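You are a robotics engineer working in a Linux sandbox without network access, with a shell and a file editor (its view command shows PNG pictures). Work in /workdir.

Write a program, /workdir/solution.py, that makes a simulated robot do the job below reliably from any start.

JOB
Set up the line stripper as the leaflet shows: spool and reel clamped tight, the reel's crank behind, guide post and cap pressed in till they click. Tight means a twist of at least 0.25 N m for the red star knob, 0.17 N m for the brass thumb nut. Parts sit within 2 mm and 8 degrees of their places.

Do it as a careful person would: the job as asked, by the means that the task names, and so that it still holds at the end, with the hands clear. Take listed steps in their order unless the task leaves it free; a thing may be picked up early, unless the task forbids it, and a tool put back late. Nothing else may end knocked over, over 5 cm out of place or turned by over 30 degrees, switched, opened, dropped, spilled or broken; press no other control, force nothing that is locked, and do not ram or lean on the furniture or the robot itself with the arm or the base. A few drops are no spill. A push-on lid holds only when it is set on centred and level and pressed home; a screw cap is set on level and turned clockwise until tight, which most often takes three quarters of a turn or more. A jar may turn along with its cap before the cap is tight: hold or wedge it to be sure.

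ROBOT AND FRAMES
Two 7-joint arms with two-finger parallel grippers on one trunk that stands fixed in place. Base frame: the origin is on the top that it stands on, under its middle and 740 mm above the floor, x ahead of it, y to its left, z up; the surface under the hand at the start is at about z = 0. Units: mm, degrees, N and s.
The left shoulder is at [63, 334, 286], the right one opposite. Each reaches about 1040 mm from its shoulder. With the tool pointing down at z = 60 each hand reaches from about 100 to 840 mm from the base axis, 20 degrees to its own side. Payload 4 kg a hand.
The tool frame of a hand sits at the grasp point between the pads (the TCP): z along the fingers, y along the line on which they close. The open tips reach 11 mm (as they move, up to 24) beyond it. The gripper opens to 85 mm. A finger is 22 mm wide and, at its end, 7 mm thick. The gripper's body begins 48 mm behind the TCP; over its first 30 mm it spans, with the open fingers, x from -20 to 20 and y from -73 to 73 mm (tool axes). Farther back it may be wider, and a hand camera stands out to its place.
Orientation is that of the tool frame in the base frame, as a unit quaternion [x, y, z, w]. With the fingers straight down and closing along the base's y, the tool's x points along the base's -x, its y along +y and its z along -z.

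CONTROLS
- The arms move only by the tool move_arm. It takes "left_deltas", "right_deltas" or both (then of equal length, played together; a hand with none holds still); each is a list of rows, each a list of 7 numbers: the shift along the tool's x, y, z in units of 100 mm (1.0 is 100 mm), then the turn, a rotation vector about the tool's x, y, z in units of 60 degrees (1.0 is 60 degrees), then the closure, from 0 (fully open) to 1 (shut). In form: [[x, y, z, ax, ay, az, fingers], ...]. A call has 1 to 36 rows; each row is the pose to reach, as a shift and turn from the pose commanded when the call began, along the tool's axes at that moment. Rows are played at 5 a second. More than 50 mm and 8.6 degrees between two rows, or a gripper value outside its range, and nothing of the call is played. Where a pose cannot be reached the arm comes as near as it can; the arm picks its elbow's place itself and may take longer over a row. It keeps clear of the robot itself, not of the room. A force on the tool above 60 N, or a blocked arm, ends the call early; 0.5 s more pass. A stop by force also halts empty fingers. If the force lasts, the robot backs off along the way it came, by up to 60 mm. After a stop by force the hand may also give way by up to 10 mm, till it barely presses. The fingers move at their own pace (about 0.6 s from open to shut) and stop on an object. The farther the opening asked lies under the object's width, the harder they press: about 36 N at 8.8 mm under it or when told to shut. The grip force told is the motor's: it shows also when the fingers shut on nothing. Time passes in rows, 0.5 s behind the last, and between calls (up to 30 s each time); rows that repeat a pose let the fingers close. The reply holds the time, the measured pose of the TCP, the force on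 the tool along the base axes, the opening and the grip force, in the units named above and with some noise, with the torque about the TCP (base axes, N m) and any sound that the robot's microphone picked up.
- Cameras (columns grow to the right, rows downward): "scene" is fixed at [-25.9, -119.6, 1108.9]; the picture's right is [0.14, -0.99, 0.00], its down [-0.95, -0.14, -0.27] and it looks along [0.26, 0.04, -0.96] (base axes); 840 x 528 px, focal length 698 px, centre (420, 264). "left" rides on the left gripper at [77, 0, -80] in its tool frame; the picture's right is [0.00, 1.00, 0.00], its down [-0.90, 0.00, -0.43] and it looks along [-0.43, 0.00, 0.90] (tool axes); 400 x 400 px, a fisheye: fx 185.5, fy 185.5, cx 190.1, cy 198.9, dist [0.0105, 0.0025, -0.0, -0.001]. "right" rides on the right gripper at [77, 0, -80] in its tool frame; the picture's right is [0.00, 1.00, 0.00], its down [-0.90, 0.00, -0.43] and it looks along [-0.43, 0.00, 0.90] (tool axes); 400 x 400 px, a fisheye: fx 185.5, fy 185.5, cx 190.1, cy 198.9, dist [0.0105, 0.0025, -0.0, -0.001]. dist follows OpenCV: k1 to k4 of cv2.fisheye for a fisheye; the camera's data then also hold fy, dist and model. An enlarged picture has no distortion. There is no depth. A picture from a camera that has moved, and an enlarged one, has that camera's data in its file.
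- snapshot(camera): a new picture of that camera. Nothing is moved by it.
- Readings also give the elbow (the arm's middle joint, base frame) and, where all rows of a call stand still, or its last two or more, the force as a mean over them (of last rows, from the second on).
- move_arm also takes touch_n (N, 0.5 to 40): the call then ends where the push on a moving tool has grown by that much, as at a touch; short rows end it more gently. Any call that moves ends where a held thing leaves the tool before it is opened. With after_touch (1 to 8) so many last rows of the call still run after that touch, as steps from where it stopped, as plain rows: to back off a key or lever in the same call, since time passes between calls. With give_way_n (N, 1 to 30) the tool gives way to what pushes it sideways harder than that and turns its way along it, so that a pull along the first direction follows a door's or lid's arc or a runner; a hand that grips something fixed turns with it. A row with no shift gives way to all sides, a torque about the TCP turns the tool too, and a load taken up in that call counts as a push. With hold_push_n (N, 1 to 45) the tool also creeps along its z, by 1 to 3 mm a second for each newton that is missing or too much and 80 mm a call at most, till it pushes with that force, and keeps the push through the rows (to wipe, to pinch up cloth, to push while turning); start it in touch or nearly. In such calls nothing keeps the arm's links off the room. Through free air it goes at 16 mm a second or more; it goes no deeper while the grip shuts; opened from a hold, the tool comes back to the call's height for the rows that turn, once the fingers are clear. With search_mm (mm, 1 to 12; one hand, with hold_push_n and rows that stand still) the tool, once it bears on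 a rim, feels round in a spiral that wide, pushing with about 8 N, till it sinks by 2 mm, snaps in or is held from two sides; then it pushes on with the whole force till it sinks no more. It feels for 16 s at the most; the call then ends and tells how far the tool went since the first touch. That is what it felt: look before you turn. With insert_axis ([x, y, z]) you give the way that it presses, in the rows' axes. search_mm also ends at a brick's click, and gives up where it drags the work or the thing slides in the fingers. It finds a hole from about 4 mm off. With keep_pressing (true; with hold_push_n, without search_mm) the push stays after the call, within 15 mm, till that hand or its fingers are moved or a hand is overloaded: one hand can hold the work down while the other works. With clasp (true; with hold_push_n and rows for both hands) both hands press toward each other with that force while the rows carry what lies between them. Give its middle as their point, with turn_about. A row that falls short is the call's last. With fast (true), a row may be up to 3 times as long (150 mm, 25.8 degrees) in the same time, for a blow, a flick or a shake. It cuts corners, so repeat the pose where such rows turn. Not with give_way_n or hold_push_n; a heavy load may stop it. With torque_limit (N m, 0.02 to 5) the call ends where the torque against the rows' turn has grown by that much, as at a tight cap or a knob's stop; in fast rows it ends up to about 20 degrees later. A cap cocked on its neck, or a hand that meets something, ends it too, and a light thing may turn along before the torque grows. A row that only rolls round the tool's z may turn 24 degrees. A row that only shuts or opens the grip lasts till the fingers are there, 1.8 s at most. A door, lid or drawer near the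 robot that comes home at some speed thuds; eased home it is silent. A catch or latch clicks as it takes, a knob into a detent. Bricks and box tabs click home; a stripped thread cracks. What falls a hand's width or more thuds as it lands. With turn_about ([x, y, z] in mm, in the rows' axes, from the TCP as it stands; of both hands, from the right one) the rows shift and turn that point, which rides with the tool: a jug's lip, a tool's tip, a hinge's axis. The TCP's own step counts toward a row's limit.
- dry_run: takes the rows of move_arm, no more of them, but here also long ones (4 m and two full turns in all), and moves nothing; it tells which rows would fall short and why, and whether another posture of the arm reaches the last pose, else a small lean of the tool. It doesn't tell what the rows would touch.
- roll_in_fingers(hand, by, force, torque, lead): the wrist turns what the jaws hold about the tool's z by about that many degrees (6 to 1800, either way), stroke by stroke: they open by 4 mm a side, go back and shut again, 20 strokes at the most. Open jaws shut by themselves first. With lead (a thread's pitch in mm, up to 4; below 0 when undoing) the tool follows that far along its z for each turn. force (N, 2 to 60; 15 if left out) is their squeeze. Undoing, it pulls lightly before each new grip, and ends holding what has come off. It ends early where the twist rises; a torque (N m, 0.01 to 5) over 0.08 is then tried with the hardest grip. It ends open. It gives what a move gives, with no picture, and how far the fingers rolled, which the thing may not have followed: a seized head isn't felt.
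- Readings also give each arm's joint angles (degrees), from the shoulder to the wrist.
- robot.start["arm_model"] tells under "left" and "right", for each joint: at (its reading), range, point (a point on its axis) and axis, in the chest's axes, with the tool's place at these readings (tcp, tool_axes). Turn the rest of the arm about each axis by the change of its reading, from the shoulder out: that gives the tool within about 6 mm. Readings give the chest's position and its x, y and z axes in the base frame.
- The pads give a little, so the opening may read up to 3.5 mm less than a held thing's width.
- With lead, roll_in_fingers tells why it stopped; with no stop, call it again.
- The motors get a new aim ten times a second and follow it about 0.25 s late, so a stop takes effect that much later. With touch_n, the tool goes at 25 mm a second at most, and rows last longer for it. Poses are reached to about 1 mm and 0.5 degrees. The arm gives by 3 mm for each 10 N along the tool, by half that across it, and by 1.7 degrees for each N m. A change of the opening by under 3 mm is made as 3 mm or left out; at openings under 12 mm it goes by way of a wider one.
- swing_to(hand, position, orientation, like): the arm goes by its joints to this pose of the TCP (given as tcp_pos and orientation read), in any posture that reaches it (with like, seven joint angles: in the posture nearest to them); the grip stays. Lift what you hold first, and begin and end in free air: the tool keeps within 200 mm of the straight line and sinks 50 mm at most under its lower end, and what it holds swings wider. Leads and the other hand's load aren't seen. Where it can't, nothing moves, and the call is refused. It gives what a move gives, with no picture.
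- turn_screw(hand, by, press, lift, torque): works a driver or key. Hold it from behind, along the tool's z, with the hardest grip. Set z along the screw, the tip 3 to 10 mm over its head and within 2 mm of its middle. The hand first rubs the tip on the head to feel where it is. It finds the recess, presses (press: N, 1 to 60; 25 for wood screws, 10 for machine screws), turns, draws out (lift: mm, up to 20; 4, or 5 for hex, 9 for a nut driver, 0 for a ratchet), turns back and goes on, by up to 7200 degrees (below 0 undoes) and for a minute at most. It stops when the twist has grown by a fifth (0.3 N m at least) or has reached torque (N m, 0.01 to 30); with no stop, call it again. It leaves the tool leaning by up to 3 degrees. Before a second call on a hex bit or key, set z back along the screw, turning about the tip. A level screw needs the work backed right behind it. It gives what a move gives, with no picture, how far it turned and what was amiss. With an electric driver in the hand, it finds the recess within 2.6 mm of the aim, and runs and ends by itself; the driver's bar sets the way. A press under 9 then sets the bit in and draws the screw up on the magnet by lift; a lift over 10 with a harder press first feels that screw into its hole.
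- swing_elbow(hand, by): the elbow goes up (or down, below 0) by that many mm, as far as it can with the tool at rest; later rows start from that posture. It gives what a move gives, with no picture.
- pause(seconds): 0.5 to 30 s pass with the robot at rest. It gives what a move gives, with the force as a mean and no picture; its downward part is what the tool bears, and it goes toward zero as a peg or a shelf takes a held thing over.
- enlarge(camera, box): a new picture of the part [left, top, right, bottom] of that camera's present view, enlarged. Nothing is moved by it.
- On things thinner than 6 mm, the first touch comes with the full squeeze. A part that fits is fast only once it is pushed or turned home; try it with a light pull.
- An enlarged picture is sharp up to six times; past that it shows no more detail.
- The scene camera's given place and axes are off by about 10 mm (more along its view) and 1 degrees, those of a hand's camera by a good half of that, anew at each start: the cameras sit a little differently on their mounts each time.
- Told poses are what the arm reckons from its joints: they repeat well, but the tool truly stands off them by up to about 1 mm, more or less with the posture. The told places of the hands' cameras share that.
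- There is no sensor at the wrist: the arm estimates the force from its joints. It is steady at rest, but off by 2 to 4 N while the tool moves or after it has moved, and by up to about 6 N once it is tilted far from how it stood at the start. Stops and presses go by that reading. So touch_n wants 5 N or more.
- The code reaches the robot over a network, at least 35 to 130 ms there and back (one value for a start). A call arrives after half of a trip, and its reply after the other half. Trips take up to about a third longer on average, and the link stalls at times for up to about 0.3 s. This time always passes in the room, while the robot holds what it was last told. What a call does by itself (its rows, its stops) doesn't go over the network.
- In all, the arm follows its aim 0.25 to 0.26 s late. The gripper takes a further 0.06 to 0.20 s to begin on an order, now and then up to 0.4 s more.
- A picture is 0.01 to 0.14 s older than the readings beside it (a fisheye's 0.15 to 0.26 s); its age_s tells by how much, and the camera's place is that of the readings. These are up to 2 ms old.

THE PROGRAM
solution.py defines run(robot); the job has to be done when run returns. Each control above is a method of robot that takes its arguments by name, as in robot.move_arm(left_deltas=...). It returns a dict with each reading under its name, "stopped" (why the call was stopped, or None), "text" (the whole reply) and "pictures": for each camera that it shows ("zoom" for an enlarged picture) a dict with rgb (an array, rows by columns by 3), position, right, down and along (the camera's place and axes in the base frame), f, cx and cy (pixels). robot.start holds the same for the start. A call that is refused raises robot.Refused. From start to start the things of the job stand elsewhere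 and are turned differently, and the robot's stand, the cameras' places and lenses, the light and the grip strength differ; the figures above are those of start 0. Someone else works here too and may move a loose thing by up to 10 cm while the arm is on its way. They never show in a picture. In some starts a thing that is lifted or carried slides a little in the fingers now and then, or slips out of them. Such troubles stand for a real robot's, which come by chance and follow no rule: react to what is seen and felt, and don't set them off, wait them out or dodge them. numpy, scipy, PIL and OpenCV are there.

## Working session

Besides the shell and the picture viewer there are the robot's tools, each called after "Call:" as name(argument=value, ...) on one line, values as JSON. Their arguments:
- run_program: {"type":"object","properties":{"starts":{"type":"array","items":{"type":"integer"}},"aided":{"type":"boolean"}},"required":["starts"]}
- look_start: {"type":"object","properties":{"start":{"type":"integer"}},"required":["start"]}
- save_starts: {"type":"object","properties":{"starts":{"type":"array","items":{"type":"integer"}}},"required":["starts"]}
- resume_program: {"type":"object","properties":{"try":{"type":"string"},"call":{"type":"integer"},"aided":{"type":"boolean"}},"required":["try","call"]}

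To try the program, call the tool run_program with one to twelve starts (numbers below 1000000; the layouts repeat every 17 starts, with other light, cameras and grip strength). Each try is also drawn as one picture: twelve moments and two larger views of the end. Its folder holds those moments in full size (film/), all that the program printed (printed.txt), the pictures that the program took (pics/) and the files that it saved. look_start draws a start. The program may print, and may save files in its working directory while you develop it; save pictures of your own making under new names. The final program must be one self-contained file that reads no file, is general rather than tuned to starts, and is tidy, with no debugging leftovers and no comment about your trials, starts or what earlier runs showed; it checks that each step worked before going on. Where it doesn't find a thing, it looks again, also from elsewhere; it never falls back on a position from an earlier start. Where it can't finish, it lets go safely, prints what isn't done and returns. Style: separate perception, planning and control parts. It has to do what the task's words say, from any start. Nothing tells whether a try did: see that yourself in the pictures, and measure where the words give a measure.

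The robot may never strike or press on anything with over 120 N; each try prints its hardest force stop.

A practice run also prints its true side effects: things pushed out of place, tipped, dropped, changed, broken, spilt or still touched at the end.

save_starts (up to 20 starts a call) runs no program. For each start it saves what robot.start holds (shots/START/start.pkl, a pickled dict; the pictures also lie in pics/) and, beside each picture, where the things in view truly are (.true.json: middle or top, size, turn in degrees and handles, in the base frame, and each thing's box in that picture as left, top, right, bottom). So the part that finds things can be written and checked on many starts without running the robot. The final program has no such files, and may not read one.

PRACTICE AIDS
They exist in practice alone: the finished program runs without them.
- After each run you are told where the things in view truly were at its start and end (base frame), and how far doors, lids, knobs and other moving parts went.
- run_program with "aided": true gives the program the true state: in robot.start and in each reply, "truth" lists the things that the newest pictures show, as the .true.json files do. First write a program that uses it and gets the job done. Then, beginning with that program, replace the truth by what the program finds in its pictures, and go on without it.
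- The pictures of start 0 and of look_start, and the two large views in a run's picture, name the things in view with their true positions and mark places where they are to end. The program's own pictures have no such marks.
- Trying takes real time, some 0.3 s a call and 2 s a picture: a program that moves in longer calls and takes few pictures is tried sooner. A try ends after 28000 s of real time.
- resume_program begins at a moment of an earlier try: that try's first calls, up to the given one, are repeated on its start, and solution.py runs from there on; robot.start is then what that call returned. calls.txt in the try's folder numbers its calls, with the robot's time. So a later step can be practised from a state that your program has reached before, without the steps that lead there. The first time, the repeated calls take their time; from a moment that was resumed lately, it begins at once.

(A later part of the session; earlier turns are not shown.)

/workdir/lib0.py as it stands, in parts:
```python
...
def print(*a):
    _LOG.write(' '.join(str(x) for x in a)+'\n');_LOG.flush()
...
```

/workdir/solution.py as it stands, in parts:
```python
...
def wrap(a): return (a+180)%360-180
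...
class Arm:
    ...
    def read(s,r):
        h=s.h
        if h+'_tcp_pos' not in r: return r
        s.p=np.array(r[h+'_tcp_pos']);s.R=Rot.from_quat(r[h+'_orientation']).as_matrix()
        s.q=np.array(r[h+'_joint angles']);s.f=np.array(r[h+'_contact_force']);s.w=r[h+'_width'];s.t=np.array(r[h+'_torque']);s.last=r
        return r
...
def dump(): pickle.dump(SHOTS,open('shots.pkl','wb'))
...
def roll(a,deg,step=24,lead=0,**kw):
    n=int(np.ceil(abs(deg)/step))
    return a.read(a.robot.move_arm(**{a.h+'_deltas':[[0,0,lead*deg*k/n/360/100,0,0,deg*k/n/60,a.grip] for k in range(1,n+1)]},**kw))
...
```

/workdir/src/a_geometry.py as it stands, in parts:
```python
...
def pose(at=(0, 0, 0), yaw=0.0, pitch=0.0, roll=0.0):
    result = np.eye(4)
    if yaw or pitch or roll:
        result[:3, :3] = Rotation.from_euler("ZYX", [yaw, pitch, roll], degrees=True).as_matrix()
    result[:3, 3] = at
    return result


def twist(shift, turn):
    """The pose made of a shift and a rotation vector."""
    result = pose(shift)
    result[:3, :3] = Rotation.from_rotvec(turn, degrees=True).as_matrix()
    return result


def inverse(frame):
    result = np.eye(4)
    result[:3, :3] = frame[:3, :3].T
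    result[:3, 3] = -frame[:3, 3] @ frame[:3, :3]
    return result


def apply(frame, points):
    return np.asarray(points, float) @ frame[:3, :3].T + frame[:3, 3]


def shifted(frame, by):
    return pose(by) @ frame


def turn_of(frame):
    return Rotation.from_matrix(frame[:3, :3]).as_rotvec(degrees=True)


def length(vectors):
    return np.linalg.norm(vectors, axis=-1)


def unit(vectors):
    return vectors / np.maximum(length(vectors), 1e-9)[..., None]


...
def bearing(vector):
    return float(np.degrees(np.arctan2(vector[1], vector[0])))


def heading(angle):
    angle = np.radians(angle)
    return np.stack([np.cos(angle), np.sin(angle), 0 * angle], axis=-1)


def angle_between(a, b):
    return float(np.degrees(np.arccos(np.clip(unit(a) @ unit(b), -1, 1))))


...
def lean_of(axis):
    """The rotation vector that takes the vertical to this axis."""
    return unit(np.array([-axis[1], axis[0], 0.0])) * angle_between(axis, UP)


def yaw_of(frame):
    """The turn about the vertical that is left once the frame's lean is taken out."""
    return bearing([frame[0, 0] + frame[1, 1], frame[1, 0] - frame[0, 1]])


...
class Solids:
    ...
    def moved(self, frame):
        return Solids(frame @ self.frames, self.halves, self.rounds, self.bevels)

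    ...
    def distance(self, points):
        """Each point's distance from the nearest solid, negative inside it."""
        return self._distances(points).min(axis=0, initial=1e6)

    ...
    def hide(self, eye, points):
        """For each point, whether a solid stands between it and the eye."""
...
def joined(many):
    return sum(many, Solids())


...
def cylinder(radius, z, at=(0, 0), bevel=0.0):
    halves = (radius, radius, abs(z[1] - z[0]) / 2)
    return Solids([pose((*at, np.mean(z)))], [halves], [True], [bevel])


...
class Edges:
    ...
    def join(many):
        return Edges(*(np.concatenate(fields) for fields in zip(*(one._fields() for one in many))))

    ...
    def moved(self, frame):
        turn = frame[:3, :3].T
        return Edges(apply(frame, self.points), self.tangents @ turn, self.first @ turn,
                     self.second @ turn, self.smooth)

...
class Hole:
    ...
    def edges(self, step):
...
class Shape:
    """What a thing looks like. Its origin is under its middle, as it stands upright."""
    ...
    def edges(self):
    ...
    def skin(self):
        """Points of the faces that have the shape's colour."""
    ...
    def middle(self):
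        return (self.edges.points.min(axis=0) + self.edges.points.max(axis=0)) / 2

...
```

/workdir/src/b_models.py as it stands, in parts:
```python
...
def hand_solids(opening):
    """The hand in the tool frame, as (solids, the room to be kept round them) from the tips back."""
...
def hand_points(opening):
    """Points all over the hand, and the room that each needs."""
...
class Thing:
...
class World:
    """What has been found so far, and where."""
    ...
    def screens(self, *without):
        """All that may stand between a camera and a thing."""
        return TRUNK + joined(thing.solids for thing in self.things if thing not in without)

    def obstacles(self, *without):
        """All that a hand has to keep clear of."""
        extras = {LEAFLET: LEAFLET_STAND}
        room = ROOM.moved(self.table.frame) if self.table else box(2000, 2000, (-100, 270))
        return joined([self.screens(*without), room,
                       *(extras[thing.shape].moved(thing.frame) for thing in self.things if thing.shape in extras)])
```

```bash
cd /workdir && cat cal0.py ortho.py show.py mont.py && cat shots/2/pics/000_scene.true.json | head -60 && ls shots/2 shots/2/pics runs/004_start2 | head -40
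```

```text
import pickle,cv2,numpy as np,sys,itertools
from scipy.spatial.transform import Rotation as Rot
from scipy.optimize import least_squares
np.set_printoptions(precision=2,suppress=True,linewidth=150)
def feats(s):
    g=cv2.cvtColor(s['rgb'],cv2.COLOR_RGB2GRAY)
    k,d=cv2.SIFT_create(contrastThreshold=0.015,enable_precise_upscale=True).detectAndCompute(g,None)
    uv=np.array([p.pt for p in k])
    r=np.c_[(uv[:,0]+.25-s['cx'])/s['f'],(uv[:,1]+.25-s['cy'])/s['f'],np.ones(len(uv))]
    return r/np.linalg.norm(r,axis=1)[:,None],d
def camR(s):
    R=np.array([s['right'],s['down'],s['along']]).T
    return Rot.from_matrix(R).as_matrix()
def pairs(S):
    F=[feats(s) for s in S];M=[]
    bf=cv2.BFMatcher()
    for i,j in itertools.combinations(range(len(S)),2):
        for m,n in bf.knnMatch(F[i][1],F[j][1],k=2):
            if m.distance<.7*n.distance: M.append((i,j,*F[i][0][m.queryIdx],*F[j][0][m.trainIdx]))
    return np.array(M)
def calib(S):
    M=pairs(S);i=M[:,0].astype(int);j=M[:,1].astype(int)
    C=np.array([s['position'] for s in S]);R=np.array([camR(s) for s in S]);f=np.array([s['f'] for s in S])
    same=(np.linalg.norm(C[i]-C[j],axis=1)<1)
    d=(M[:,2:4]/M[:,4:5]-M[:,5:7]/M[:,7:8])[same]/(1/f[i]-1/f[j])[same][:,None]
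    print('pixel offset',np.median(d,0),same.sum())
    def res(x,full=False):
        dR=Rot.from_rotvec(x[3:],degrees=True).as_matrix();c=C+R@x[:3];Q=R@dR
        a=np.einsum('nij,nj->ni',Q[i],M[:,2:5]);b=np.einsum('nij,nj->ni',Q[j],M[:,5:8])
        n=np.cross(a,b);s=np.linalg.norm(n,axis=1)+1e-9;t=c[j]-c[i]
        e=(t*n).sum(1)/s
        la=(np.cross(t,b)*n).sum(1)/s**2
        return (e,la,c[i]+a*la[:,None]) if full else e
    e,la,P=res(np.zeros(6),True)
    ok=~same&(abs(e)<25)&(la>170)&(la<900)
    x=np.zeros(6)
    for sc in (5,2,.7,.4):
        o=least_squares(lambda x:res(x)[ok],x,loss='cauchy',f_scale=sc);x=o.x
    e,la,P=res(x,True);inl=ok&(abs(e)<1.5)
    print(len(M),ok.sum(),inl.sum(),'x',x,'mad',np.median(abs(e[ok])),'sd',np.sqrt(np.diag(np.linalg.inv(o.jac.T@o.jac)))*.5)
    z=P[inl,2];print(np.histogram(z,np.arange(-6,17,1))[0])
    return x
if __name__=='__main__':
    S=pickle.load(open(sys.argv[1]+'/shots.pkl','rb'))
    X={}
    for h,t in (('left','calL'),('right','calR')):
        calib([s for s in S if s['tag']==t])
        X[h]=calib([s for s in S if s['h']==h])
    for s in S:
        x=X[s['h']];R=camR(s);s['C']=s['position']+R@x[:3];s['R']=R@Rot.from_rotvec(x[3:],degrees=True).as_matrix()
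    pickle.dump(S,open(sys.argv[1]+'/shots_c.pkl','wb'))
    for s in S[::10]: print(s['h'],s['tR'].T@(s['position']-s['tp']),Rot.from_matrix(s['tR'].T@camR(s)).as_rotvec(degrees=True))
import pickle,cv2,numpy as np
from mont import mont
def proj(s,P):
    d=(np.asarray(P,float)-s['C'])@s['R'];return d[...,:2]/np.maximum(d[...,2:],1e-3)*s['f']+[s['cx']-.25,s['cy']-.25]
def ortho(s,o,u,v,ur,vr,sc,grid=10,gam=.7):
    a=np.arange(ur[0],ur[1],1/sc);b=np.arange(vr[1],vr[0],-1/sc)
    P=np.array(o,float)+a[None,:,None]*np.array(u,float)+b[:,None,None]*np.array(v,float)
    m=proj(s,P).astype('f4');im=cv2.remap(s['rgb'][:,:,::-1].copy(),m[...,0],m[...,1],cv2.INTER_CUBIC)
    im=(255*(im/255.)**gam).astype('u1');ov=im.copy()
    for g in np.arange(np.ceil(ur[0]/grid)*grid,ur[1],grid):
        x=int(round((g-ur[0])*sc));cv2.line(ov,(x,0),(x,9999),(0,0,255),1)
    for g in np.arange(np.ceil(vr[0]/grid)*grid,vr[1],grid):
        y=int(round((vr[1]-g)*sc));cv2.line(ov,(0,y),(9999,y),(0,0,255),1)
    im=cv2.addWeighted(im,.7,ov,.3,0);st=grid*(1 if grid*sc>35 else 2)
    for g in np.arange(np.ceil(ur[0]/st)*st,ur[1],st): cv2.putText(im,'%d'%g,(int((g-ur[0])*sc),10),0,.35,(0,255,255),1)
    for g in np.arange(np.ceil(vr[0]/st)*st,vr[1],st): cv2.putText(im,'%d'%g,(0,int((vr[1]-g)*sc)),0,.35,(0,255,255),1)
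    return im
def ray(s,u,v):
    d=s['R']@np.array([(u+.25-s['cx'])/s['f'],(v+.25-s['cy'])/s['f'],1]);return d/np.linalg.norm(d)
def onz(s,u,v,z):
    d=ray(s,u,v);return s['C']+d*(z-s['C'][2])/d[2]
def side(s,o,ur,vr,sc,**k):
    d=np.array(o,float)-s['C'];d[2]=0;d/=np.linalg.norm(d)
    return ortho(s,o,[d[1],-d[0],0],[0,0,1],ur,vr,sc,**k)
def top(s,z,xr,yr,sc,**k): return ortho(s,[0,0,z],[1,0,0],[0,1,0],xr,yr,sc,**k)
np.set_printoptions(precision=1,suppress=True,linewidth=150)
import sys,pickle,cv2
from mont import mont
S=pickle.load(open(sys.argv[1]+'/shots.pkl','rb'))
cols=int(sys.argv[2]);tags=sys.argv[3:]
ims=[]
for i,s in enumerate(S):
    if s['tag'] in tags or str(i) in tags:
        im=s['rgb'][:,:,::-1].copy();cv2.putText(im,f"{i} {s['tag']} f{s['f']:.0f}",(3,14),0,.5,(0,255,255),1);ims.append(im)
cv2.imwrite('tmp/a.png',mont(ims,cols));print(len(ims))
import sys,cv2,numpy as np
def mont(ims,cols,w=None):
    ims=[cv2.imread(i) if isinstance(i,str) else i for i in ims]
    if w: ims=[cv2.resize(i,(w,int(i.shape[0]*w/i.shape[1])),interpolation=cv2.INTER_AREA) for i in ims]
    H=max(i.shape[0] for i in ims);W=max(i.shape[1] for i in ims)
    rows=(len(ims)+cols-1)//cols
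    o=np.zeros((rows*H,cols*W,3),np.uint8)
    for k,i in enumerate(ims):
        o[k//cols*H:k//cols*H+i.shape[0],k%cols*W:k%cols*W+i.shape[1]]=i
    return o
if __name__=='__main__':
    out,cols,w=sys.argv[1],int(sys.argv[2]),int(sys.argv[3])
    cv2.imwrite(out,mont(sys.argv[4:],cols,w or None))
{"time_s": 0.0, "things": [{"name": "silver drive plate", "centre": [232.0, 308.0, 15.0], "size": [56.0, 56.0, 10.0], "yaw": -18.0, "tilt": 0, "foot_top_z": [10.0, 20.0], "box": [209, 254, 244, 287]}, {"name": "cream take-up spool", "centre": [412.0, 307.0, 48.0], "size": [104.0, 104.0, 80.0], "yaw": -13.0, "tilt": 9, "foot_top_z": [-3.0, 99.0], "box": [235, 137, 298, 209]}, {"name": "black clamp disc", "centre": [292.0, 468.0, 15.0], "size": [56.0, 56.0, 10.0], "yaw": -21.0, "tilt": 0, "foot_top_z": [10.0, 20.0], "box": [140, 195, 175, 226]}, {"name": "brass guide roller", "centre": [418.0, -214.0, 10.0], "size": [30.0, 30.0, 20.0], "yaw": 42.0, "tilt": 0, "foot_top_z": [0.0, 20.0], "box": [545, 263, 565, 283]}, {"name": "small braid reel", "centre": [568.0, -356.0, 59.0], "size": [124.0, 112.0, 98.0], "yaw": 123.0, "tilt": 0, "foot_top_z": [10.0, 108.0], "box": [618, 191, 682, 235]}, {"name": "black foot clamp", "centre": [429.0, -317.0, 15.0], "size": [56.0, 22.0, 10.0], "yaw": -91.0, "tilt": 0, "foot_top_z": [10.0, 20.0], "box": [598, 274, 635, 298]}, {"name": "black foot clamp", "centre": [428.0, -413.0, 15.0], "size": [56.0, 22.0, 10.0], "yaw": -91.0, "tilt": 0, "foot_top_z": [10.0, 20.0], "box": [654, 294, 691, 317]}, {"name": "red star knob", "centre": [457.0, 471.0, 10.0], "size": [44.0, 40.0, 16.0], "yaw": 47.0, "tilt": 14, "foot_top_z": [-5.0, 25.0], "box": [186, 123, 211, 143]}, {"name": "steel guide post", "centre": [435.0, 70.0, 65.0], "size": [16.0, 16.0, 105.0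], "yaw": -90.0, "tilt": 0, "foot_top_z": [12.0, 117.0], "box": [395, 183, 405, 212]}, {"name": "blue roller cap", "centre": [406.0, -160.0, 8.0], "size": [18.0, 18.0, 15.0], "yaw": -58.0, "tilt": 0, "foot_top_z": [0.0, 15.0], "box": [516, 264, 528, 276]}, {"name": "brass thumb nut", "centre": [320.0, -245.0, 7.0], "size": [25.0, 25.0, 14.0], "yaw": -13.0, "tilt": 0, "foot_top_z": [0.0, 14.0], "box": [548, 324, 565, 340]}, {"name": "brass thumb nut", "centre": [313.0, -93.0, 19.0], "size": [25.0, 25.0, 14.0], "yaw": -124.0, "tilt": 0, "foot_top_z": [12.0, 26.0], "box": [460, 295, 476, 312]}, {"name": "leaflet", "centre": [588.0, -22.0, 133.0], "size": [420.0, 193.0, 265.0], "yaw": -93.0, "tilt": 0, "foot_top_z": [0.0, 265.0], "box": [351, 1, 640, 244]}, {"name": "parts board", "centre": [435.0, 0.0, 15.0], "size": [210.0, 56.0, 30.0], "yaw": -90.0, "tilt": 0, "foot_top_z": [0.0, 30.0], "box": [377, 193, 501, 260]}, {"name": "parts board", "centre": [470.0, -366.0, 8.0], "size": [200.0, 250.0, 16.0], "yaw": -91.0, "tilt": 0, "foot_top_z": [0.0, 16.0], "box": [571, 198, 722, 364]}]}runs/004_start2:
calls.txt
film
film.png
log.txt
pics
printed.txt
shots.pkl
shots_c.pkl
solution.py

shots/2:
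pics
start.pkl

shots/2/pics:
000_left.json
000_left.png
000_left.true.json
000_right.json
000_right.png
000_right.true.json
000_scene.json
000_scene.png
000_scene.true.json
```

View /workdir/start0/pics/000_scene.png

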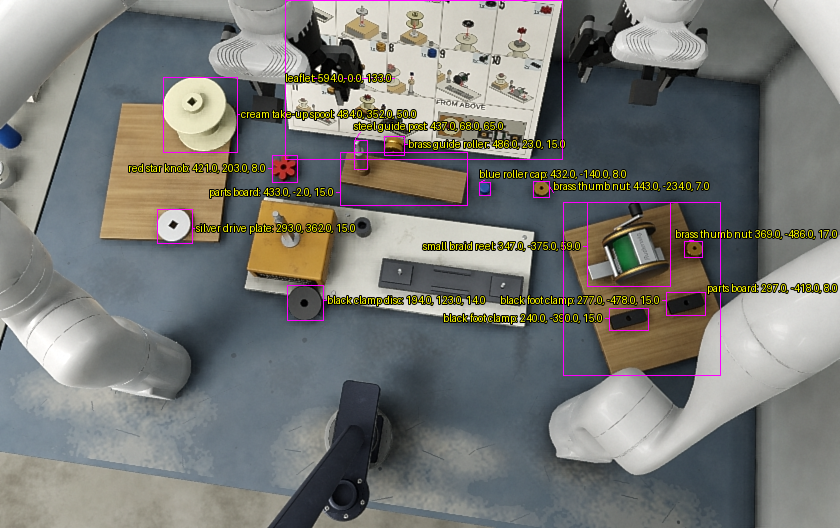

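```bash
cd /workdir && python3 -c "
import pickle,numpy as np
np.set_printoptions(precision=0,suppress=True,linewidth=200)
s=pickle.load(open('shots/0/start.pkl','rb'))
print(s.keys())
for h in ('left','right'):
    m=s['arm_model'][h]
    print({k:v for k,v in m.items() if k!='joints'} if 'joints' in m else m)
    for j in m.get('joints',[]): print(j)
print({k:v for k,v in s['pictures']['left'].items() if k!='rgb'})
for i in range(17):
    s=pickle.load(open(f'shots/{i}/start.pkl','rb'))
    print(i,*[np.array(s[h+k]) for h in('left','right') for k in ('_tcp_pos','_joint angles','_elbow')],s['left_orientation'],s['chest position'])
"; grep -h "dry" -r runs/*/calls.txt | head -3; cat runs/013_start2/calls.txt | tail -5 | cut -c1-200
```

```text
dict_keys(['stopped', 'text', 'clock', 'left_tcp_pos', 'left_orientation', 'left_contact_force', 'left_torque', 'left_width', 'left_gripper_force', 'left_joint angles', 'left_elbow', 'right_tcp_pos', 'right_orientation', 'right_contact_force', 'right_torque', 'right_width', 'right_gripper_force', 'right_joint angles', 'right_elbow', 'chest position', 'chest axes', 'pictures', 'arm_model'])
{'at': [34.47, 10.03, -4.2, 79.62, 0.72, 90.33, 141.42], 'range': [[-175.0, 175.0], [-126.0, 126.0], [-175.0, 175.0], [2.0, 145.0], [-175.0, 175.0], [-117.0, 117.0], [-175.0, 175.0]], 'point': [[60.0, 330.0, -128.3], [63.0, 334.4, 0.0], [96.8, 319.0, 207.2], [123.1, 293.2, 414.5], [282.0, 158.2, 415.9], [364.6, 92.0, 416.6], [364.6, 91.7, 249.2]], 'axis': [[0.0, 0.0, -1.0], [0.566, 0.8244, 0.0], [0.1435, -0.0985, 0.9847], [0.624, 0.7814, -0.0128], [0.7814, -0.6239, 0.0066], [0.624, 0.7815, -0.0002], [0.0005, -0.0006, -1.0]], 'slides': [False, False, False, False, False, False, False], 'tcp': [364.7, 91.7, 107.1], 'tool_axes': [[-1.0, 0.0004, -0.0005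], [0.0004, 1.0, -0.0006], [0.0005, -0.0006, -1.0]]}
{'at': [-40.14, 30.11, -76.99, 83.6, 29.24, 89.01, 144.66], 'range': [[-175.0, 175.0], [-126.0, 126.0], [-175.0, 175.0], [2.0, 145.0], [-175.0, 175.0], [-117.0, 117.0], [-175.0, 175.0]], 'point': [[60.0, -330.0, -128.3], [56.5, -334.1, 0.0], [133.1, -407.0, 182.0], [210.6, -470.5, 367.1], [377.3, -345.2, 367.0], [463.5, -283.6, 365.3], [463.6, -283.3, 197.8]], 'axis': [[0.0, 0.0, 1.0], [0.6446, 0.7645, 0.0], [-0.3835, 0.3234, -0.8651], [-0.4992, 0.7155, 0.4887], [-0.8149, -0.5794, 0.0158], [-0.5794, 0.815, 0.0003], [-0.001, -0.0011, 1.0]], 'slides': [False, False, False, False, False, False, False], 'tcp': [463.7, -283.2, 55.8], 'tool_axes': [[-1.0, -0.0012, -0.001], [-0.0012, 1.0, 0.0011], [0.001, 0.0011, -1.0]]}
{'position': array([288.,  90., 473.]), 'right': array([ 0.,  1., -0.]), 'down': array([ 1., -0.,  0.]), 'along': array([ 0., -0., -1.]), 'f': 185.5, 'cx': 190.1, 'cy': 198.9, 'fy': 185.5, 'dist': array([ 0.,  0., -0., -0.]), 'model': 'fisheye', 'age_s': 0.244}
0 [364.  92. 393.] [ 34.  10.  -4.  80.   1.  90. 141.] [123. 293. 700.] [ 464. -283.  342.] [-40.  30. -77.  84.  29.  89. 145.] [ 211. -470.  653.] [0.0, 1.0, 0.0, 0.0] [-0.1, 0.1, 285.6]
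1 [364. 281. 328.] [ -51.   43. -113.  101.   40.   97.  117.] [227. 561. 596.] [456. -59. 384.] [ 29.  24.  -9.  63.   4.  94. 143.] [ 209. -253.  672.] [0.0, 1.0, 0.0, 0.0] [0.1, -0.1, 285.8]
2 [366.  86. 407.] [ 24.  12. -19.  76.   4.  93. 138.] [138. 302. 698.] [ 358. -289.  402.] [110. -28.  66.  92.  25.  99. 137.] [ 135. -505.  661.] [0.0, 1.0, 0.0, 0.0] [0.0, 0.1, 285.8]
3 [538.  77. 328.] [ 17.  34. -23.  57.  13.  90. 144.] [288. 268. 634.] [ 316. -204.  401.] [ 40.  -4.  12.  93.   1.  91. 153.] [  40. -354.  705.] [0.0, 1.0, 0.0, 0.0] [0.0, -0.1, 285.8]
4 [459. -30. 406.] [ 45.  34.   8.  42.  -4. 105. 140.] [228. 169. 636.] [ 408. -498.  396.] [   3.   10.   37.   80.   -6.   91. -147.] [ 141. -332.  699.] [0.0, 1.0, 0.0, 0.0] [-0.0, 0.1, 285.7]
5 [335. 170. 384.] [ 26.   0.  -4.  92.  -0.  87. 150.] [ 65. 333. 707.] [371. -59. 344.] [ 32.  14. -11.  83.   3.  83. 136.] [ 151. -279.  694.] [-0.001, 1.0, -0.003, 0.001] [0.0, -0.0, 285.9]
6 [402. 223. 354.] [-38.  19. -76.  89.  19.  86. 142.] [159. 421. 685.] [ 440. -132.  338.] [  0.  20. -40.  81.  13.  83. 140.] [ 204. -337.  681.] [0.0, 1.0, 0.0, 0.0] [0.0, 0.1, 285.8]
7 [369. -70. 358.] [ 61.  27.  16.  62.  -7.  92. 133.] [159. 163. 659.] [ 378. -516.  339.] [  -2.    8.   33.   93.   -5.   80. -144.] [ 124. -339.  702.] [0.0, 1.0, 0.0, 0.0] [-0.1, -0.1, 285.7]
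8 [367.  84. 425.] [ 38.  11.  -0.  72.   0.  96. 141.] [126. 284. 699.] [ 327. -186.  423.] [ 28.  -1.  -0.  87.   0.  95. 152.] [  54. -339.  706.] [0.0, 1.0, 0.0, 0.0] [0.2, 0.0, 285.6]
9 [370. -70. 388.] [ 60.  28.  16.  56.  -7.  97. 133.] [162. 163. 658.] [ 408. -537.  380.] [  -0.   14.   41.   80.   -9.   89. -139.] [ 165. -337.  693.] [0.0, 1.0, 0.0, 0.0] [-0.1, -0.1, 285.9]
10 [312. 210. 415.] [ 24.  -5.  -1.  91.  -0.  94. 155.] [ 30. 349. 705.] [365. -91. 385.] [ 24.  11. -17.  81.   3.  89. 139.] [ 133. -303.  699.] [0.0, 1.0, 0.0, 0.0] [0.0, -0.0, 285.7]
11 [397. 230. 329.] [-40.  18. -73.  94.  17.  80. 145.] [148. 416. 688.] [ 419. -190.  373.] [-23.  18. -62.  82.  16.  89. 142.] [ 174. -388.  687.] [0.0, 1.0, -0.002, -0.001] [0.1, 0.0, 285.8]
12 [538. -81. 296.] [ 38.  50. -11.  32.   8.  98. 136.] [317. 138. 559.] [ 389. -491.  364.] [   2.    7.   33.   89.   -4.   85. -149.] [ 118. -334.  703.] [0.0, 1.0, 0.0, 0.0] [-0.2, -0.1, 285.9]
13 [454. -71. 366.] [ 44.  37.  -3.  43.   2. 100. 134.] [245. 158. 622.] [ 412. -474.  353.] [  18.   11.   51.   89.   -9.   84. -147.] [ 145. -310.  698.] [0.0, 1.0, 0.0, 0.0] [-0.1, -0.1, 285.7]
14 [365.  90. 395.] [ 35.  10.  -4.  79.   1.  91. 141.] [123. 292. 700.] [ 462. -285.  341.] [-34.  21. -58.  84.  18.  84. 156.] [ 179. -419.  679.] [0.0, 1.0, -0.001, 0.001] [0.1, -0.1, 285.7]
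15 [543. -10. 347.] [ 30.  43. -17.  37.  11. 101. 140.] [310. 193. 595.] [ 414. -518.  353.] [   0.   13.   37.   85.   -8.   84. -143.] [ 159. -336.  695.] [0.0, 1.0, 0.0, 0.0] [0.1, 0.1, 285.8]
16 [363.  98. 366.] [ 21.  10. -20.  85.   4.  85. 139.] [131. 309. 700.] [ 405. -218.  380.] [-36.  20. -76.  84.  19.  91. 142.] [ 163. -418.  684.] [0.0, 1.0, 0.0, 0.0] [-0.0, 0.1, 285.9]
12 8.6 s dry_run
238 300.4 s move_arm
239 303.1 s move_arm
240 304.1 s move_arm
241 315.2 s roll_in_fingers
242 315.3 s enlarge
```

```bash
cd /workdir && cat > src/c_cameras.py <<'EOF'

# ======================================================================================
# Perception: cameras and their calibration
# ======================================================================================

CAMERA_PLACE = np.array([77.0, 0.0, -80.0])
WIDE_TILES = ((-0.45, -0.35, 0.5), (0.45, -0.35, 0.5))    # middle and half width, on the plane at depth 1


class Camera:
    """A hand's camera. Its correction is how it truly sits, seen from where it is told to sit."""

    def __init__(self, robot, hand):
        self.robot, self.hand = robot, hand
        self.lens = robot.snapshot(camera=hand)["pictures"][hand]
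        self.correction = pose()
        self.balance = np.ones(3)

    def _pixels(self, spots):
        lens = self.lens
        matrix = np.array([[lens["f"], 0, lens["cx"]], [0, lens["fy"], lens["cy"]], [0, 0, 1.0]])
        return cv2.fisheye.distortPoints(spots[None], matrix, np.array(lens["dist"], float))[0]

    def _enlarge(self, across, down, half, screen):
        spots = np.array([across, down]) + half * np.array([(-1.0, 0), (1, 0), (0, -1), (0, 1)])
        pixels = np.clip(self._pixels(spots), 0, len(self.lens["rgb"]))
        reply = self.robot.enlarge(camera=self.hand, box=[*pixels.min(axis=0).tolist(), *pixels.max(axis=0).tolist()])
        return View(reply["pictures"]["zoom"], self, screen)

    def wide(self, screen):
        return [self._enlarge(*tile, screen) for tile in WIDE_TILES]

    def close(self, tool, point, radius, screen):
        mount = pose(CAMERA_PLACE, pitch=-25.5) @ pose(yaw=90) @ self.correction
        sight = apply(inverse(tool @ mount), point)
        half = np.clip(radius * length(sight) / sight[2] ** 2, 0.17, 0.7)
        return self._enlarge(*(sight[:2] / sight[2]), half, screen)


class View:
    """An enlarged picture. Its screen is the part of the robot that may have been in the way."""

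    def __init__(self, picture, camera, screen):
        self.rgb = np.ascontiguousarray(picture["rgb"], np.uint8)
        self.camera, self.screen = camera, screen
        self.told = pose(picture["position"])
        axes = np.transpose([picture["right"], picture["down"], picture["along"]])
        self.told[:3, :3] = Rotation.from_matrix(axes).as_matrix()
        self.focal = picture["f"]
        self.centre = np.array([picture["cx"], picture["cy"]]) - 0.25
        self.size = np.array(self.rgb.shape[1::-1])

    @property
    def frame(self):
        return self.told @ self.camera.correction

    @property
    def eye(self):
        return self.frame[:3, 3]

    def project(self, points):
        local = apply(inverse(self.frame), points)
        return local[..., :2] / np.maximum(local[..., 2:], 1.0) * self.focal + self.centre

    def sights(self, pixels):
        """The lines of sight through these pixels, in the camera's axes."""
        flat = (np.reshape(pixels, (-1, 2)) - self.centre) / self.focal
        return unit(np.c_[flat, np.ones(len(flat))])

    def shows(self, pixels, border=2):
        return ((pixels > border) & (pixels < self.size - 1 - border)).all(axis=-1)

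    @cached_property
    def features(self):
        sift = cv2.SIFT_create(nfeatures=500, contrastThreshold=0.015, enable_precise_upscale=True)
        spots, looks = sift.detectAndCompute(cv2.cvtColor(self.rgb, cv2.COLOR_RGB2GRAY), None)
        return self.sights([spot.pt for spot in spots]), looks
EOF
cat > src/e_planning.py <<'EOF'

# ======================================================================================
# Planning: reach, clearance, routes and viewpoints
# ======================================================================================

FINGERS_DOWN = pose(roll=180)
WRIST_RANGE = (256.0, 722.0)
LINK_RADIUS = 55.0
AMPLE_ROOM = 20.0


def tool_down(at, yaw, pitch=0.0, roll=0.0):
    """A tool pose. Yaw is the bearing of the camera's side; a positive pitch swings the tips that way."""
    return pose(at, yaw) @ FINGERS_DOWN @ pose(pitch=pitch, roll=roll)


def parking(hand):
    return tool_down((350, 305 * SIDES[hand], 420), 0)


def wrist_of(tool):
    return tool[:3, 3] - HAND_LENGTH * tool[:3, 2]


def elbow_of(hand, tool):
    """Where the elbow is, in the posture that keeps it up."""
    span = wrist_of(tool) - SHOULDERS[hand]
    along = (UPPER_ARM ** 2 - FOREARM ** 2 + span @ span) / (2 * length(span))
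    across = unit(np.cross(span, np.cross(UP, span)))
    return SHOULDERS[hand] + unit(span) * along + across * np.sqrt(max(UPPER_ARM ** 2 - along ** 2, 0))


def wrist_angles(hand, tool):
    """The forearm's roll, the wrist's bend and the hand's roll."""
    def about(axis, start, end):
        return bearing([start @ end, np.cross(start, end) @ axis])

    wrist = wrist_of(tool)
    forearm, fingers = unit(wrist - elbow_of(hand, tool)), tool[:3, 2]
    hinge = unit(np.cross(forearm, fingers))
    return (about(forearm, unit(np.cross(UP, wrist - SHOULDERS[hand])), hinge), angle_between(forearm, fingers),
            about(fingers, np.cross(fingers, hinge), tool[:3, 0]))


def reaches(hand, tool, slack=0.0):
    span = wrist_of(tool) - SHOULDERS[hand]
    if not WRIST_RANGE[0] - slack <= length(span) <= WRIST_RANGE[1] + slack or length(span[:2]) < 150 - slack:
        return False
    return abs(bearing(span)) < 125 and (np.abs(wrist_angles(hand, tool)) < np.add((110, 110, 163), slack)).all()


def drawn_in(hand, tool):
    """The pose shifted level, toward or away from the shoulder, until the wrist is within its range."""
    span = wrist_of(tool) - SHOULDERS[hand]
    allowed = np.clip(length(span), *WRIST_RANGE)
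    outward = span * (1, 1, 0)
    return shifted(tool, unit(outward) * np.sqrt(max(allowed ** 2 - span[2] ** 2, 0)) - outward)


def arm_solids(hand, tool, opening=FULL_OPENING):
    def link(start, end):
        return cylinder(LINK_RADIUS, (-40, length(end - start) + 40)).moved(twist(start, lean_of(end - start)))

    elbow, wrist = elbow_of(hand, tool), wrist_of(tool)
    return joined([link(SHOULDERS[hand], elbow), link(elbow, wrist), link(apply(tool, (0, 0, -240)), wrist),
                   *(solids.moved(tool) for solids, _ in hand_solids(round(opening)))])


class Space:
    """The room in which one arm moves while the other is parked."""

    def __init__(self, hand, obstacles):
        other, = set(SIDES) - {hand}
        self.hand = hand
        self.obstacles = obstacles + arm_solids(other, parking(other))
        self.obstacles += cylinder(130, (-330, 60)).moved(parking(other))

    def hand_room(self, tool, opening):
        """By how much the hand and its arm clear everything, up to what counts as ample."""
        points, margins = hand_points(round(opening))
        near = self.obstacles.near(apply(tool, [(0, 0, -20), (25, 0, -100), (20, 0, -170)]), 95 + AMPLE_ROOM)
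        room = (near.distance(apply(tool, points)) - margins).min()
        wrist = wrist_of(tool)
        links = np.r_[np.linspace(elbow_of(self.hand, tool), wrist, 6), [wrist + 60 * tool[:3, 2]]]
        return min(room, self.obstacles.distance(links).min() - LINK_RADIUS - 15, AMPLE_ROOM)

    def thing_room(self, shape, frame):
        near = self.obstacles.near(apply(frame, shape.middle), shape.radius + AMPLE_ROOM)
        return min(near.distance(apply(frame, shape.edges.points[::3])).min(), AMPLE_ROOM)

    def allows(self, tool, opening, room=0.0):
        return reaches(self.hand, tool) and self.hand_room(tool, opening) >= room

    def _passable(self, leg, opening, load, room):
        return all(reaches(self.hand, tool, slack=5) and self.hand_room(tool, opening) >= room
                   and (load is None or self.thing_room(load.thing.shape, tool @ load.in_tool) >= room)
                   for tool in leg)

    def route(self, start, goal, opening, load=None):
        """Legs (up, across, down) that lead to the goal at the lowest safe height, or None."""
        ends = min(self.hand_room(tool, opening) for tool in (start, goal))
        for room in (15, min(5, ends - 1)):
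            for height in (0, *range(60, 460, 30)):
                if 0 < height <= min(start[2, 3], goal[2, 3]):
                    continue
                up, down = (self._ascent(tool, height) for tool in (start, goal))
                for arched in (False, True):
                    across = crossing(self.hand, up[-1], down[-1], arched)
                    if (self._passable(across, opening, load, room)
                            and self._passable(up[1:] + down[1:], opening, None, min(0, ends - 1))):
                        return [up, across, down[::-1]]
        return None

    def _ascent(self, tool, height):
        rise = max(height - tool[2, 3], 0)
        steps = np.linspace(0, rise, int(np.ceil(rise / 25)) + 1)[1:]
        return [tool] + [drawn_in(self.hand, shifted(tool, UP * step)) for step in steps]


def crossing(hand, start, goal, arched):
    """Poses from start to goal, straight or round the shoulder, turning the way that the wrist allows."""
    def coordinates(tool):
        upright = tool @ FINGERS_DOWN
        outward = tool[:3, 3] - SHOULDERS[hand]
        natural = bearing(wrist_of(tool) - SHOULDERS[hand])
        yaw = natural + wrap(yaw_of(upright) - natural)
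        if abs(yaw - natural) > 90 and (yaw - natural) * wrist_angles(hand, tool)[2] > 0:
            yaw -= np.copysign(360, yaw - natural)
        return [*tool[:3, 3], bearing(outward), length(outward[:2]), yaw, *lean_of(upright[:3, 2])]

    first, last = np.array(coordinates(start)), np.array(coordinates(goal))
    count = int(max(length(last[:3] - first[:3]) / 25, length(last[5:] - first[5:]) / 12)) + 2
    poses = []
    for x, y, z, around, radius, yaw, *lean in np.linspace(first, last, count)[1:-1]:
        if arched:
            x, y, _ = SHOULDERS[hand] + radius * heading(around)
        poses.append(drawn_in(hand, twist((x, y, z), lean) @ tool_down((0, 0, 0), yaw)))
    return [start, *poses, goal]


def calibration_poses(hand):
    """Poses high over the middle of the table, turned and tilted differently."""
    side = SIDES[hand]
    return [tool_down((x, y * side, z), yaw * side, pitch, roll * side) for x, y, z, yaw, pitch, roll in (
        (400, 200, 330, 40, 8, 0), (330, 130, 330, -10, 32, 0), (420, 40, 320, -40, -8, 12),
        (380, 170, 320, -95, 28, 0), (330, 60, 330, -165, 0, 0), (430, 90, 330, -175, 22, -15))]


def viewpoint(space, screens, point, radius, distance, start, earlier=()):
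    """A pose from which the camera sees the point: near the start, and unlike the earlier eyes."""
    options = []
    for yaw, pitch, aside, stretch in itertools.product(range(0, 360, 20), (0, -20, 20), (5, 25), (1, 1.3, 1.7)):
        tool = tool_down((0, 0, 0), yaw, pitch)
        sight = (tool @ pose(pitch=-aside))[:3, 2]
        tool[:3, 3] = point - stretch * distance * sight - tool[:3, :3] @ CAMERA_PLACE
        likeness = sum(max(0, 32 - angle_between(sight, point - eye)) for eye in earlier)
        way = length(tool[:3, 3] - start[:3, 3]) / 100 + length(turn_of(inverse(start) @ tool)) / 30
        options.append((way + likeness / 2 + abs(pitch) / 20 + 10 * (stretch - 1), tool))
    spots = point + radius * np.r_[heading(np.arange(0, 360, 45)), [UP * 0]]
    best = (np.inf, None)
    for cost, tool in sorted(options, key=lambda option: option[0]):
        if cost >= best[0]:
            break
        if space.allows(tool, FULL_OPENING, 15):
            cost += 25 * screens.hide(apply(tool, CAMERA_PLACE), spots).mean()
            best = min(best, (cost, tool), key=lambda option: option[0])
    return best[1]
EOF
cat > src/g_control.py <<'EOF'

# ======================================================================================
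# Control: one arm
# ======================================================================================

ROWS_PER_CALL = 36
ROW_SHIFT, ROW_TURN, ROW_ROLL = 45.0, 8.0, 23.5


class Trouble(Exception):
    """A step did not go as planned."""


def between(start, end, share):
    step = inverse(start) @ end
    return start @ twist(share * step[:3, 3], share * turn_of(step))


def paced(leg, row_shift):
    """The leg cut into rows, starting and ending gently."""
    steps = [inverse(a) @ b for a, b in zip(leg, leg[1:])]
    marks = np.cumsum([0] + [max(length(step[:3, 3]) / row_shift, length(turn_of(step)) / ROW_TURN) for step in steps])
    if marks[-1] < 1e-3:
        return []
    count = int(np.ceil(marks[-1] + 1.1))
    speeds = np.r_[0.5, np.ones(count - 2), 0.4]
    places = np.interp(np.cumsum(speeds) * marks[-1] / speeds.sum(), marks, np.arange(len(leg)))
    indices = np.minimum(places.astype(int), len(leg) - 2)
    return [between(leg[index], leg[index + 1], place - index) for index, place in zip(indices, places)]


class Arm:
    """An arm with its latest readings."""

    def __init__(self, robot, hand):
        self.robot, self.hand = robot, hand
        self.camera = Camera(robot, hand)
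        self.opening = FULL_OPENING
        self.load = None
        self._read(robot.start)

    def _read(self, reply):
        def reading(name):
            return np.array(reply[f"{self.hand}_{name}"], float)

        self.tool = pose(reading("tcp_pos"))
        self.tool[:3, :3] = Rotation.from_quat(reading("orientation")).as_matrix()
        self.force, self.torque = reading("contact_force"), reading("torque")
        self.width = float(reading("width"))
        self.elbow = reading("elbow")
        self.stopped = reply["stopped"] or ""
        self.heard = str(reply.get("heard") or "")

    def play(self, poses, **options):
        """Goes through the poses, one a row. Tells whether it got to the end."""
        origin, closure = self.tool, float(np.clip(1 - self.opening / FULL_OPENING, 0, 1))
        for first in range(0, len(poses), ROWS_PER_CALL):
            batch = poses[first:first + ROWS_PER_CALL]
            steps = [inverse(origin) @ tool for tool in batch]
            rows = [[*(step[:3, 3] / 100).tolist(), *(turn_of(step) / 60).tolist(), closure] for step in steps]
            self._read(self.robot.move_arm(**{f"{self.hand}_deltas": rows}, **options))
            if self.stopped:
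                return False
            origin = batch[-1]
        return True

    def follow(self, legs, row_shift=ROW_SHIFT, **options):
        return self.play([tool for leg in legs for tool in paced(leg, row_shift)] + [legs[-1][-1]], **options)

    def move(self, goal, row_shift=ROW_SHIFT, **options):
        return self.follow([[self.tool, goal]], row_shift, **options)

    def set_opening(self, opening):
        self.opening = min(opening, FULL_OPENING)
        self.play([self.tool])

    def swing(self, goal):
        """Goes to a pose with the fingers down by the joints, into the posture with the elbow up."""
        side = -SIDES[self.hand]
        like = [side * bearing(goal[:3, 3] - SHOULDERS[self.hand]), 5, 0, 90, 0, 85,
                -side * wrist_angles(self.hand, goal)[2]]
        self._read(self.robot.swing_to(hand=self.hand, position=goal[:3, 3].tolist(), like=like,
                                       orientation=Rotation.from_matrix(goal[:3, :3]).as_quat().tolist()))

    @property
    def solids(self):
        return arm_solids(self.hand, self.tool, self.width)
EOF
cat > build.py <<'EOF'
import sys,glob
extra=sys.argv[1:]
text='\n'.join(open(f).read() for f in sorted(glob.glob('src/*.py')))
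for f in extra: text+='\n\n'+open(f).read()
open('solution.py','w').write(text)
open('core.py','w').write('\n'.join(open(f).read() for f in sorted(glob.glob('src/*.py'))))
EOF
mkdir -p dev && cat > dev/collect.py <<'EOF'
import pickle,time
_LOG=open('log.txt','w')
np.set_printoptions(precision=1,suppress=True,linewidth=200)
def log(*a):
    _LOG.write(' '.join(str(x) for x in a)+'\n');_LOG.flush()
class Spy:
    def __init__(s,robot): s.r=robot;s.truth=[];s.pics=[];s.start=robot.start;s.Refused=robot.Refused;s.note(robot.start);s.tag=''
    def note(s,r):
        if 'clock' in r and 'left_tcp_pos' in r: s.last=r
        for t in r.get('truth') or []:
            s.truth=[o for o in s.truth if not(o['name']==t['name'] and length(np.subtract(o['centre'],t['centre']))<15)]+[t]
    def __getattr__(s,n):
        def f(**k):
            r=getattr(s.r,n)(**k);s.note(r)
            if n=='enlarge':
                s.pics.append(dict(r['pictures']['zoom'],hand=k['camera'],tag=s.tag,truth=r.get('truth'),state={h:(a.tool.copy(),a.width) for h,a in s.arms.items()}))
            if r.get('stopped'): log('STOP',n,r['stopped'])
            return r
        return f
def run(robot):
    t0=time.time();log('wall',time.strftime('%X'))
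    robot=Spy(robot);arms={h:Arm(robot,h) for h in SIDES};robot.arms=arms;world=World()
    def screen(): return joined(a.solids for a in arms.values())
    def travel(a,goal):
        legs=Space(a.hand,world.obstacles()).route(a.tool,goal,a.opening)
        if legs is None: log('no route',a.hand,goal[:3,3]);return False
        a.follow(legs);e=inverse(goal)@a.tool
        log(robot.tag,a.hand,robot.last['clock'],goal[:3,3],'err',e[:3,3],turn_of(e),'elbow',a.elbow-elbow_of(a.hand,goal),np.array(robot.last[a.hand+'_joint angles']),np.array(wrist_angles(a.hand,goal)),a.force)
        return True
    for a in arms.values(): a.swing(parking(a.hand))
    for a in arms.values():
        robot.tag='cal';a.camera.wide(screen())
        for g in calibration_poses(a.hand):
            if travel(a,g): a.camera.wide(screen())
        travel(a,parking(a.hand))
    robot.snapshot(camera='scene')
    L=[t for t in robot.truth if t['name']=='leaflet'][0]
    world.table=Thing(TABLE,pose((L['centre'][0]-294,L['centre'][1]+25,0)))
    world.things.append(Thing(LEAFLET,pose((*L['centre'][:2],0),L['yaw']+90)))
    blk=Thing(Shape(box(130,290,(0,60))+box(60,(90,220),(0,172)),'',5),pose((L['centre'][0]-309,L['centre'][1],0)));world.things.append(blk)
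    kinds={k.name:k for k,_ in STEPS}
    for a in arms.values():
        robot.tag='survey'
        pts=[apply(world.table.frame,(x,y-25,0)) for x,y in ((-170,-450),(130,-450),(130,-150),(-170,-150),(-170,150),(130,150),(130,450),(-170,450))]
        for p in pts:
            if p[1]*SIDES[a.hand]<0: continue
            g=viewpoint(Space(a.hand,world.obstacles()),TRUNK,p,100,430,a.tool)
            if g is None: log('no view',p);continue
            if travel(a,g): a.camera.wide(screen())
        travel(a,parking(a.hand))
    parts=[t for t in robot.truth if t['name'] in kinds]
    for t in parts:
        s=kinds[t['name']].shape;world.things.append(Thing(s,pose(t['centre'],t['yaw'])@pose(-s.middle)))
    for a in arms.values():
        todo=[(t['name'],np.array(t['centre']),kinds[t['name']].shape.radius) for t in parts if t['centre'][1]*SIDES[a.hand]>=0]
        todo+=[('stripper',apply(blk.frame,p),110) for p in ((10,120,60),(-10,-105,25))]
        for name,p,r in sorted(todo,key=lambda o:o[1][1]):
            robot.tag=name;eyes=[]
            for k in range(2):
                g=viewpoint(Space(a.hand,world.obstacles()),world.screens(blk,*[t for t in world.things if length(t.middle-p)<5]),p,r,200+r,a.tool,eyes)
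                if g is None: log('no view',name,p);continue
                if travel(a,g): eyes.append(a.camera.close(a.tool,p,r+20,screen()).eye);robot.pics[-1]['aim']=p
        travel(a,parking(a.hand))
        robot.tag='fingers'
        for w in (40,0):
            a.set_opening(w);a.play([a.tool]*2);a.camera.close(a.tool,a.tool[:3,3],45,screen())
        a.set_opening(85)
    pickle.dump(dict(pics=robot.pics,truth=robot.truth),open('shots.pkl','wb'))
    log('wall',time.strftime('%X'),time.time()-t0,len(robot.pics))
EOF
python3 build.py dev/collect.py && python3 -c "
from core import *
import time
w=World()
for h in SIDES:
    sp=Space(h,w.obstacles());t=parking(h)
    for g in calibration_poses(h)+[parking(h)]:
        t0=time.time();r=sp.route(t,g,85);print(h,reaches(h,g),round(sp.hand_room(g,85)),np.round(wrist_angles(h,g)),wrist_of(g).round(),r and [len(paced(l,45)) for l in r],round(time.time()-t0,2));t=g
print(len(hand_points(85)[0]))
for k,_ in STEPS: print(k.name,len(k.shape.edges.points),len(k.shape.skin.points),k.shape.middle.round(1),round(k.shape.radius))
print(len(STRIPPER.edges.points))
"
```

```text
left True 20 [  8.  74. -69.] [367. 172. 636.] [0, 7, 0] 0.01
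left True 20 [ 30.  52. -63.] [168. 158. 592.] [0, 9, 0] 0.01
left True 20 [11. 92. -6.] [411. -36. 620.] [0, 8, 0] 0.01
left True 20 [-29.  73. 102.] [393. 315. 593.] [0, 10, 0] 0.01
left True 20 [  0.  79. 120.] [330.  60. 640.] [0, 11, 0] 0.01
left False 20 [ -1. 115. 145.] [549.  20. 607.] None 0.09
left True 20 [-0. 94. -5.] [350. 305. 730.] None 0.04
right True 20 [-8. 74. 69.] [ 367. -172.  636.] [0, 7, 0] 0.01
right True 20 [-30.  52.  63.] [ 168. -158.  592.] [0, 9, 0] 0.01
right True 20 [-11.  92.   6.] [411.  36. 620.] [0, 8, 0] 0.01
right True 20 [  29.   73. -102.] [ 393. -315.  593.] [0, 10, 0] 0.01
right True 20 [   0.   79. -120.] [330. -60. 640.] [0, 11, 0] 0.01
right False 20 [   1.  115. -145.] [549. -20. 607.] None 0.09
right True 20 [-0. 94.  5.] [ 350. -305.  730.] None 0.04
1530
silver drive plate 378 156 [0. 0. 5.] 28
cream take-up spool 998 646 [ 0.  0. 40.] 66
black clamp disc 360 156 [0. 0. 5.] 28
red star knob 820 290 [0. 0. 8.] 23
steel guide post 1132 213 [ 0.   0.  52.5] 53
brass guide roller 576 224 [ 0.  0. 10.] 18
blue roller cap 438 151 [0.  0.  7.5] 12
small braid reel 2286 147 [ 0. 17. 49.] 83
black foot clamp 190 176 [0. 0. 5.] 30
black foot clamp 190 176 [0. 0. 5.] 30
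brass thumb nut 290 128 [0. 0. 7.] 14
brass thumb nut 290 128 [0. 0. 7.] 14
1693
```

```bash
cd /workdir && sed -i 's/(430, 90, 330, -175, 22, -15)/(420, 130, 320, -170, 12, -18)/' src/e_planning.py && python3 build.py dev/collect.py && python3 -c "
from core import *
for h in SIDES: print([reaches(h,g) for g in calibration_poses(h)])"
```

```text
[np.True_, np.True_, np.True_, np.True_, np.True_, np.True_]
[np.True_, np.True_, np.True_, np.True_, np.True_, np.True_]
```

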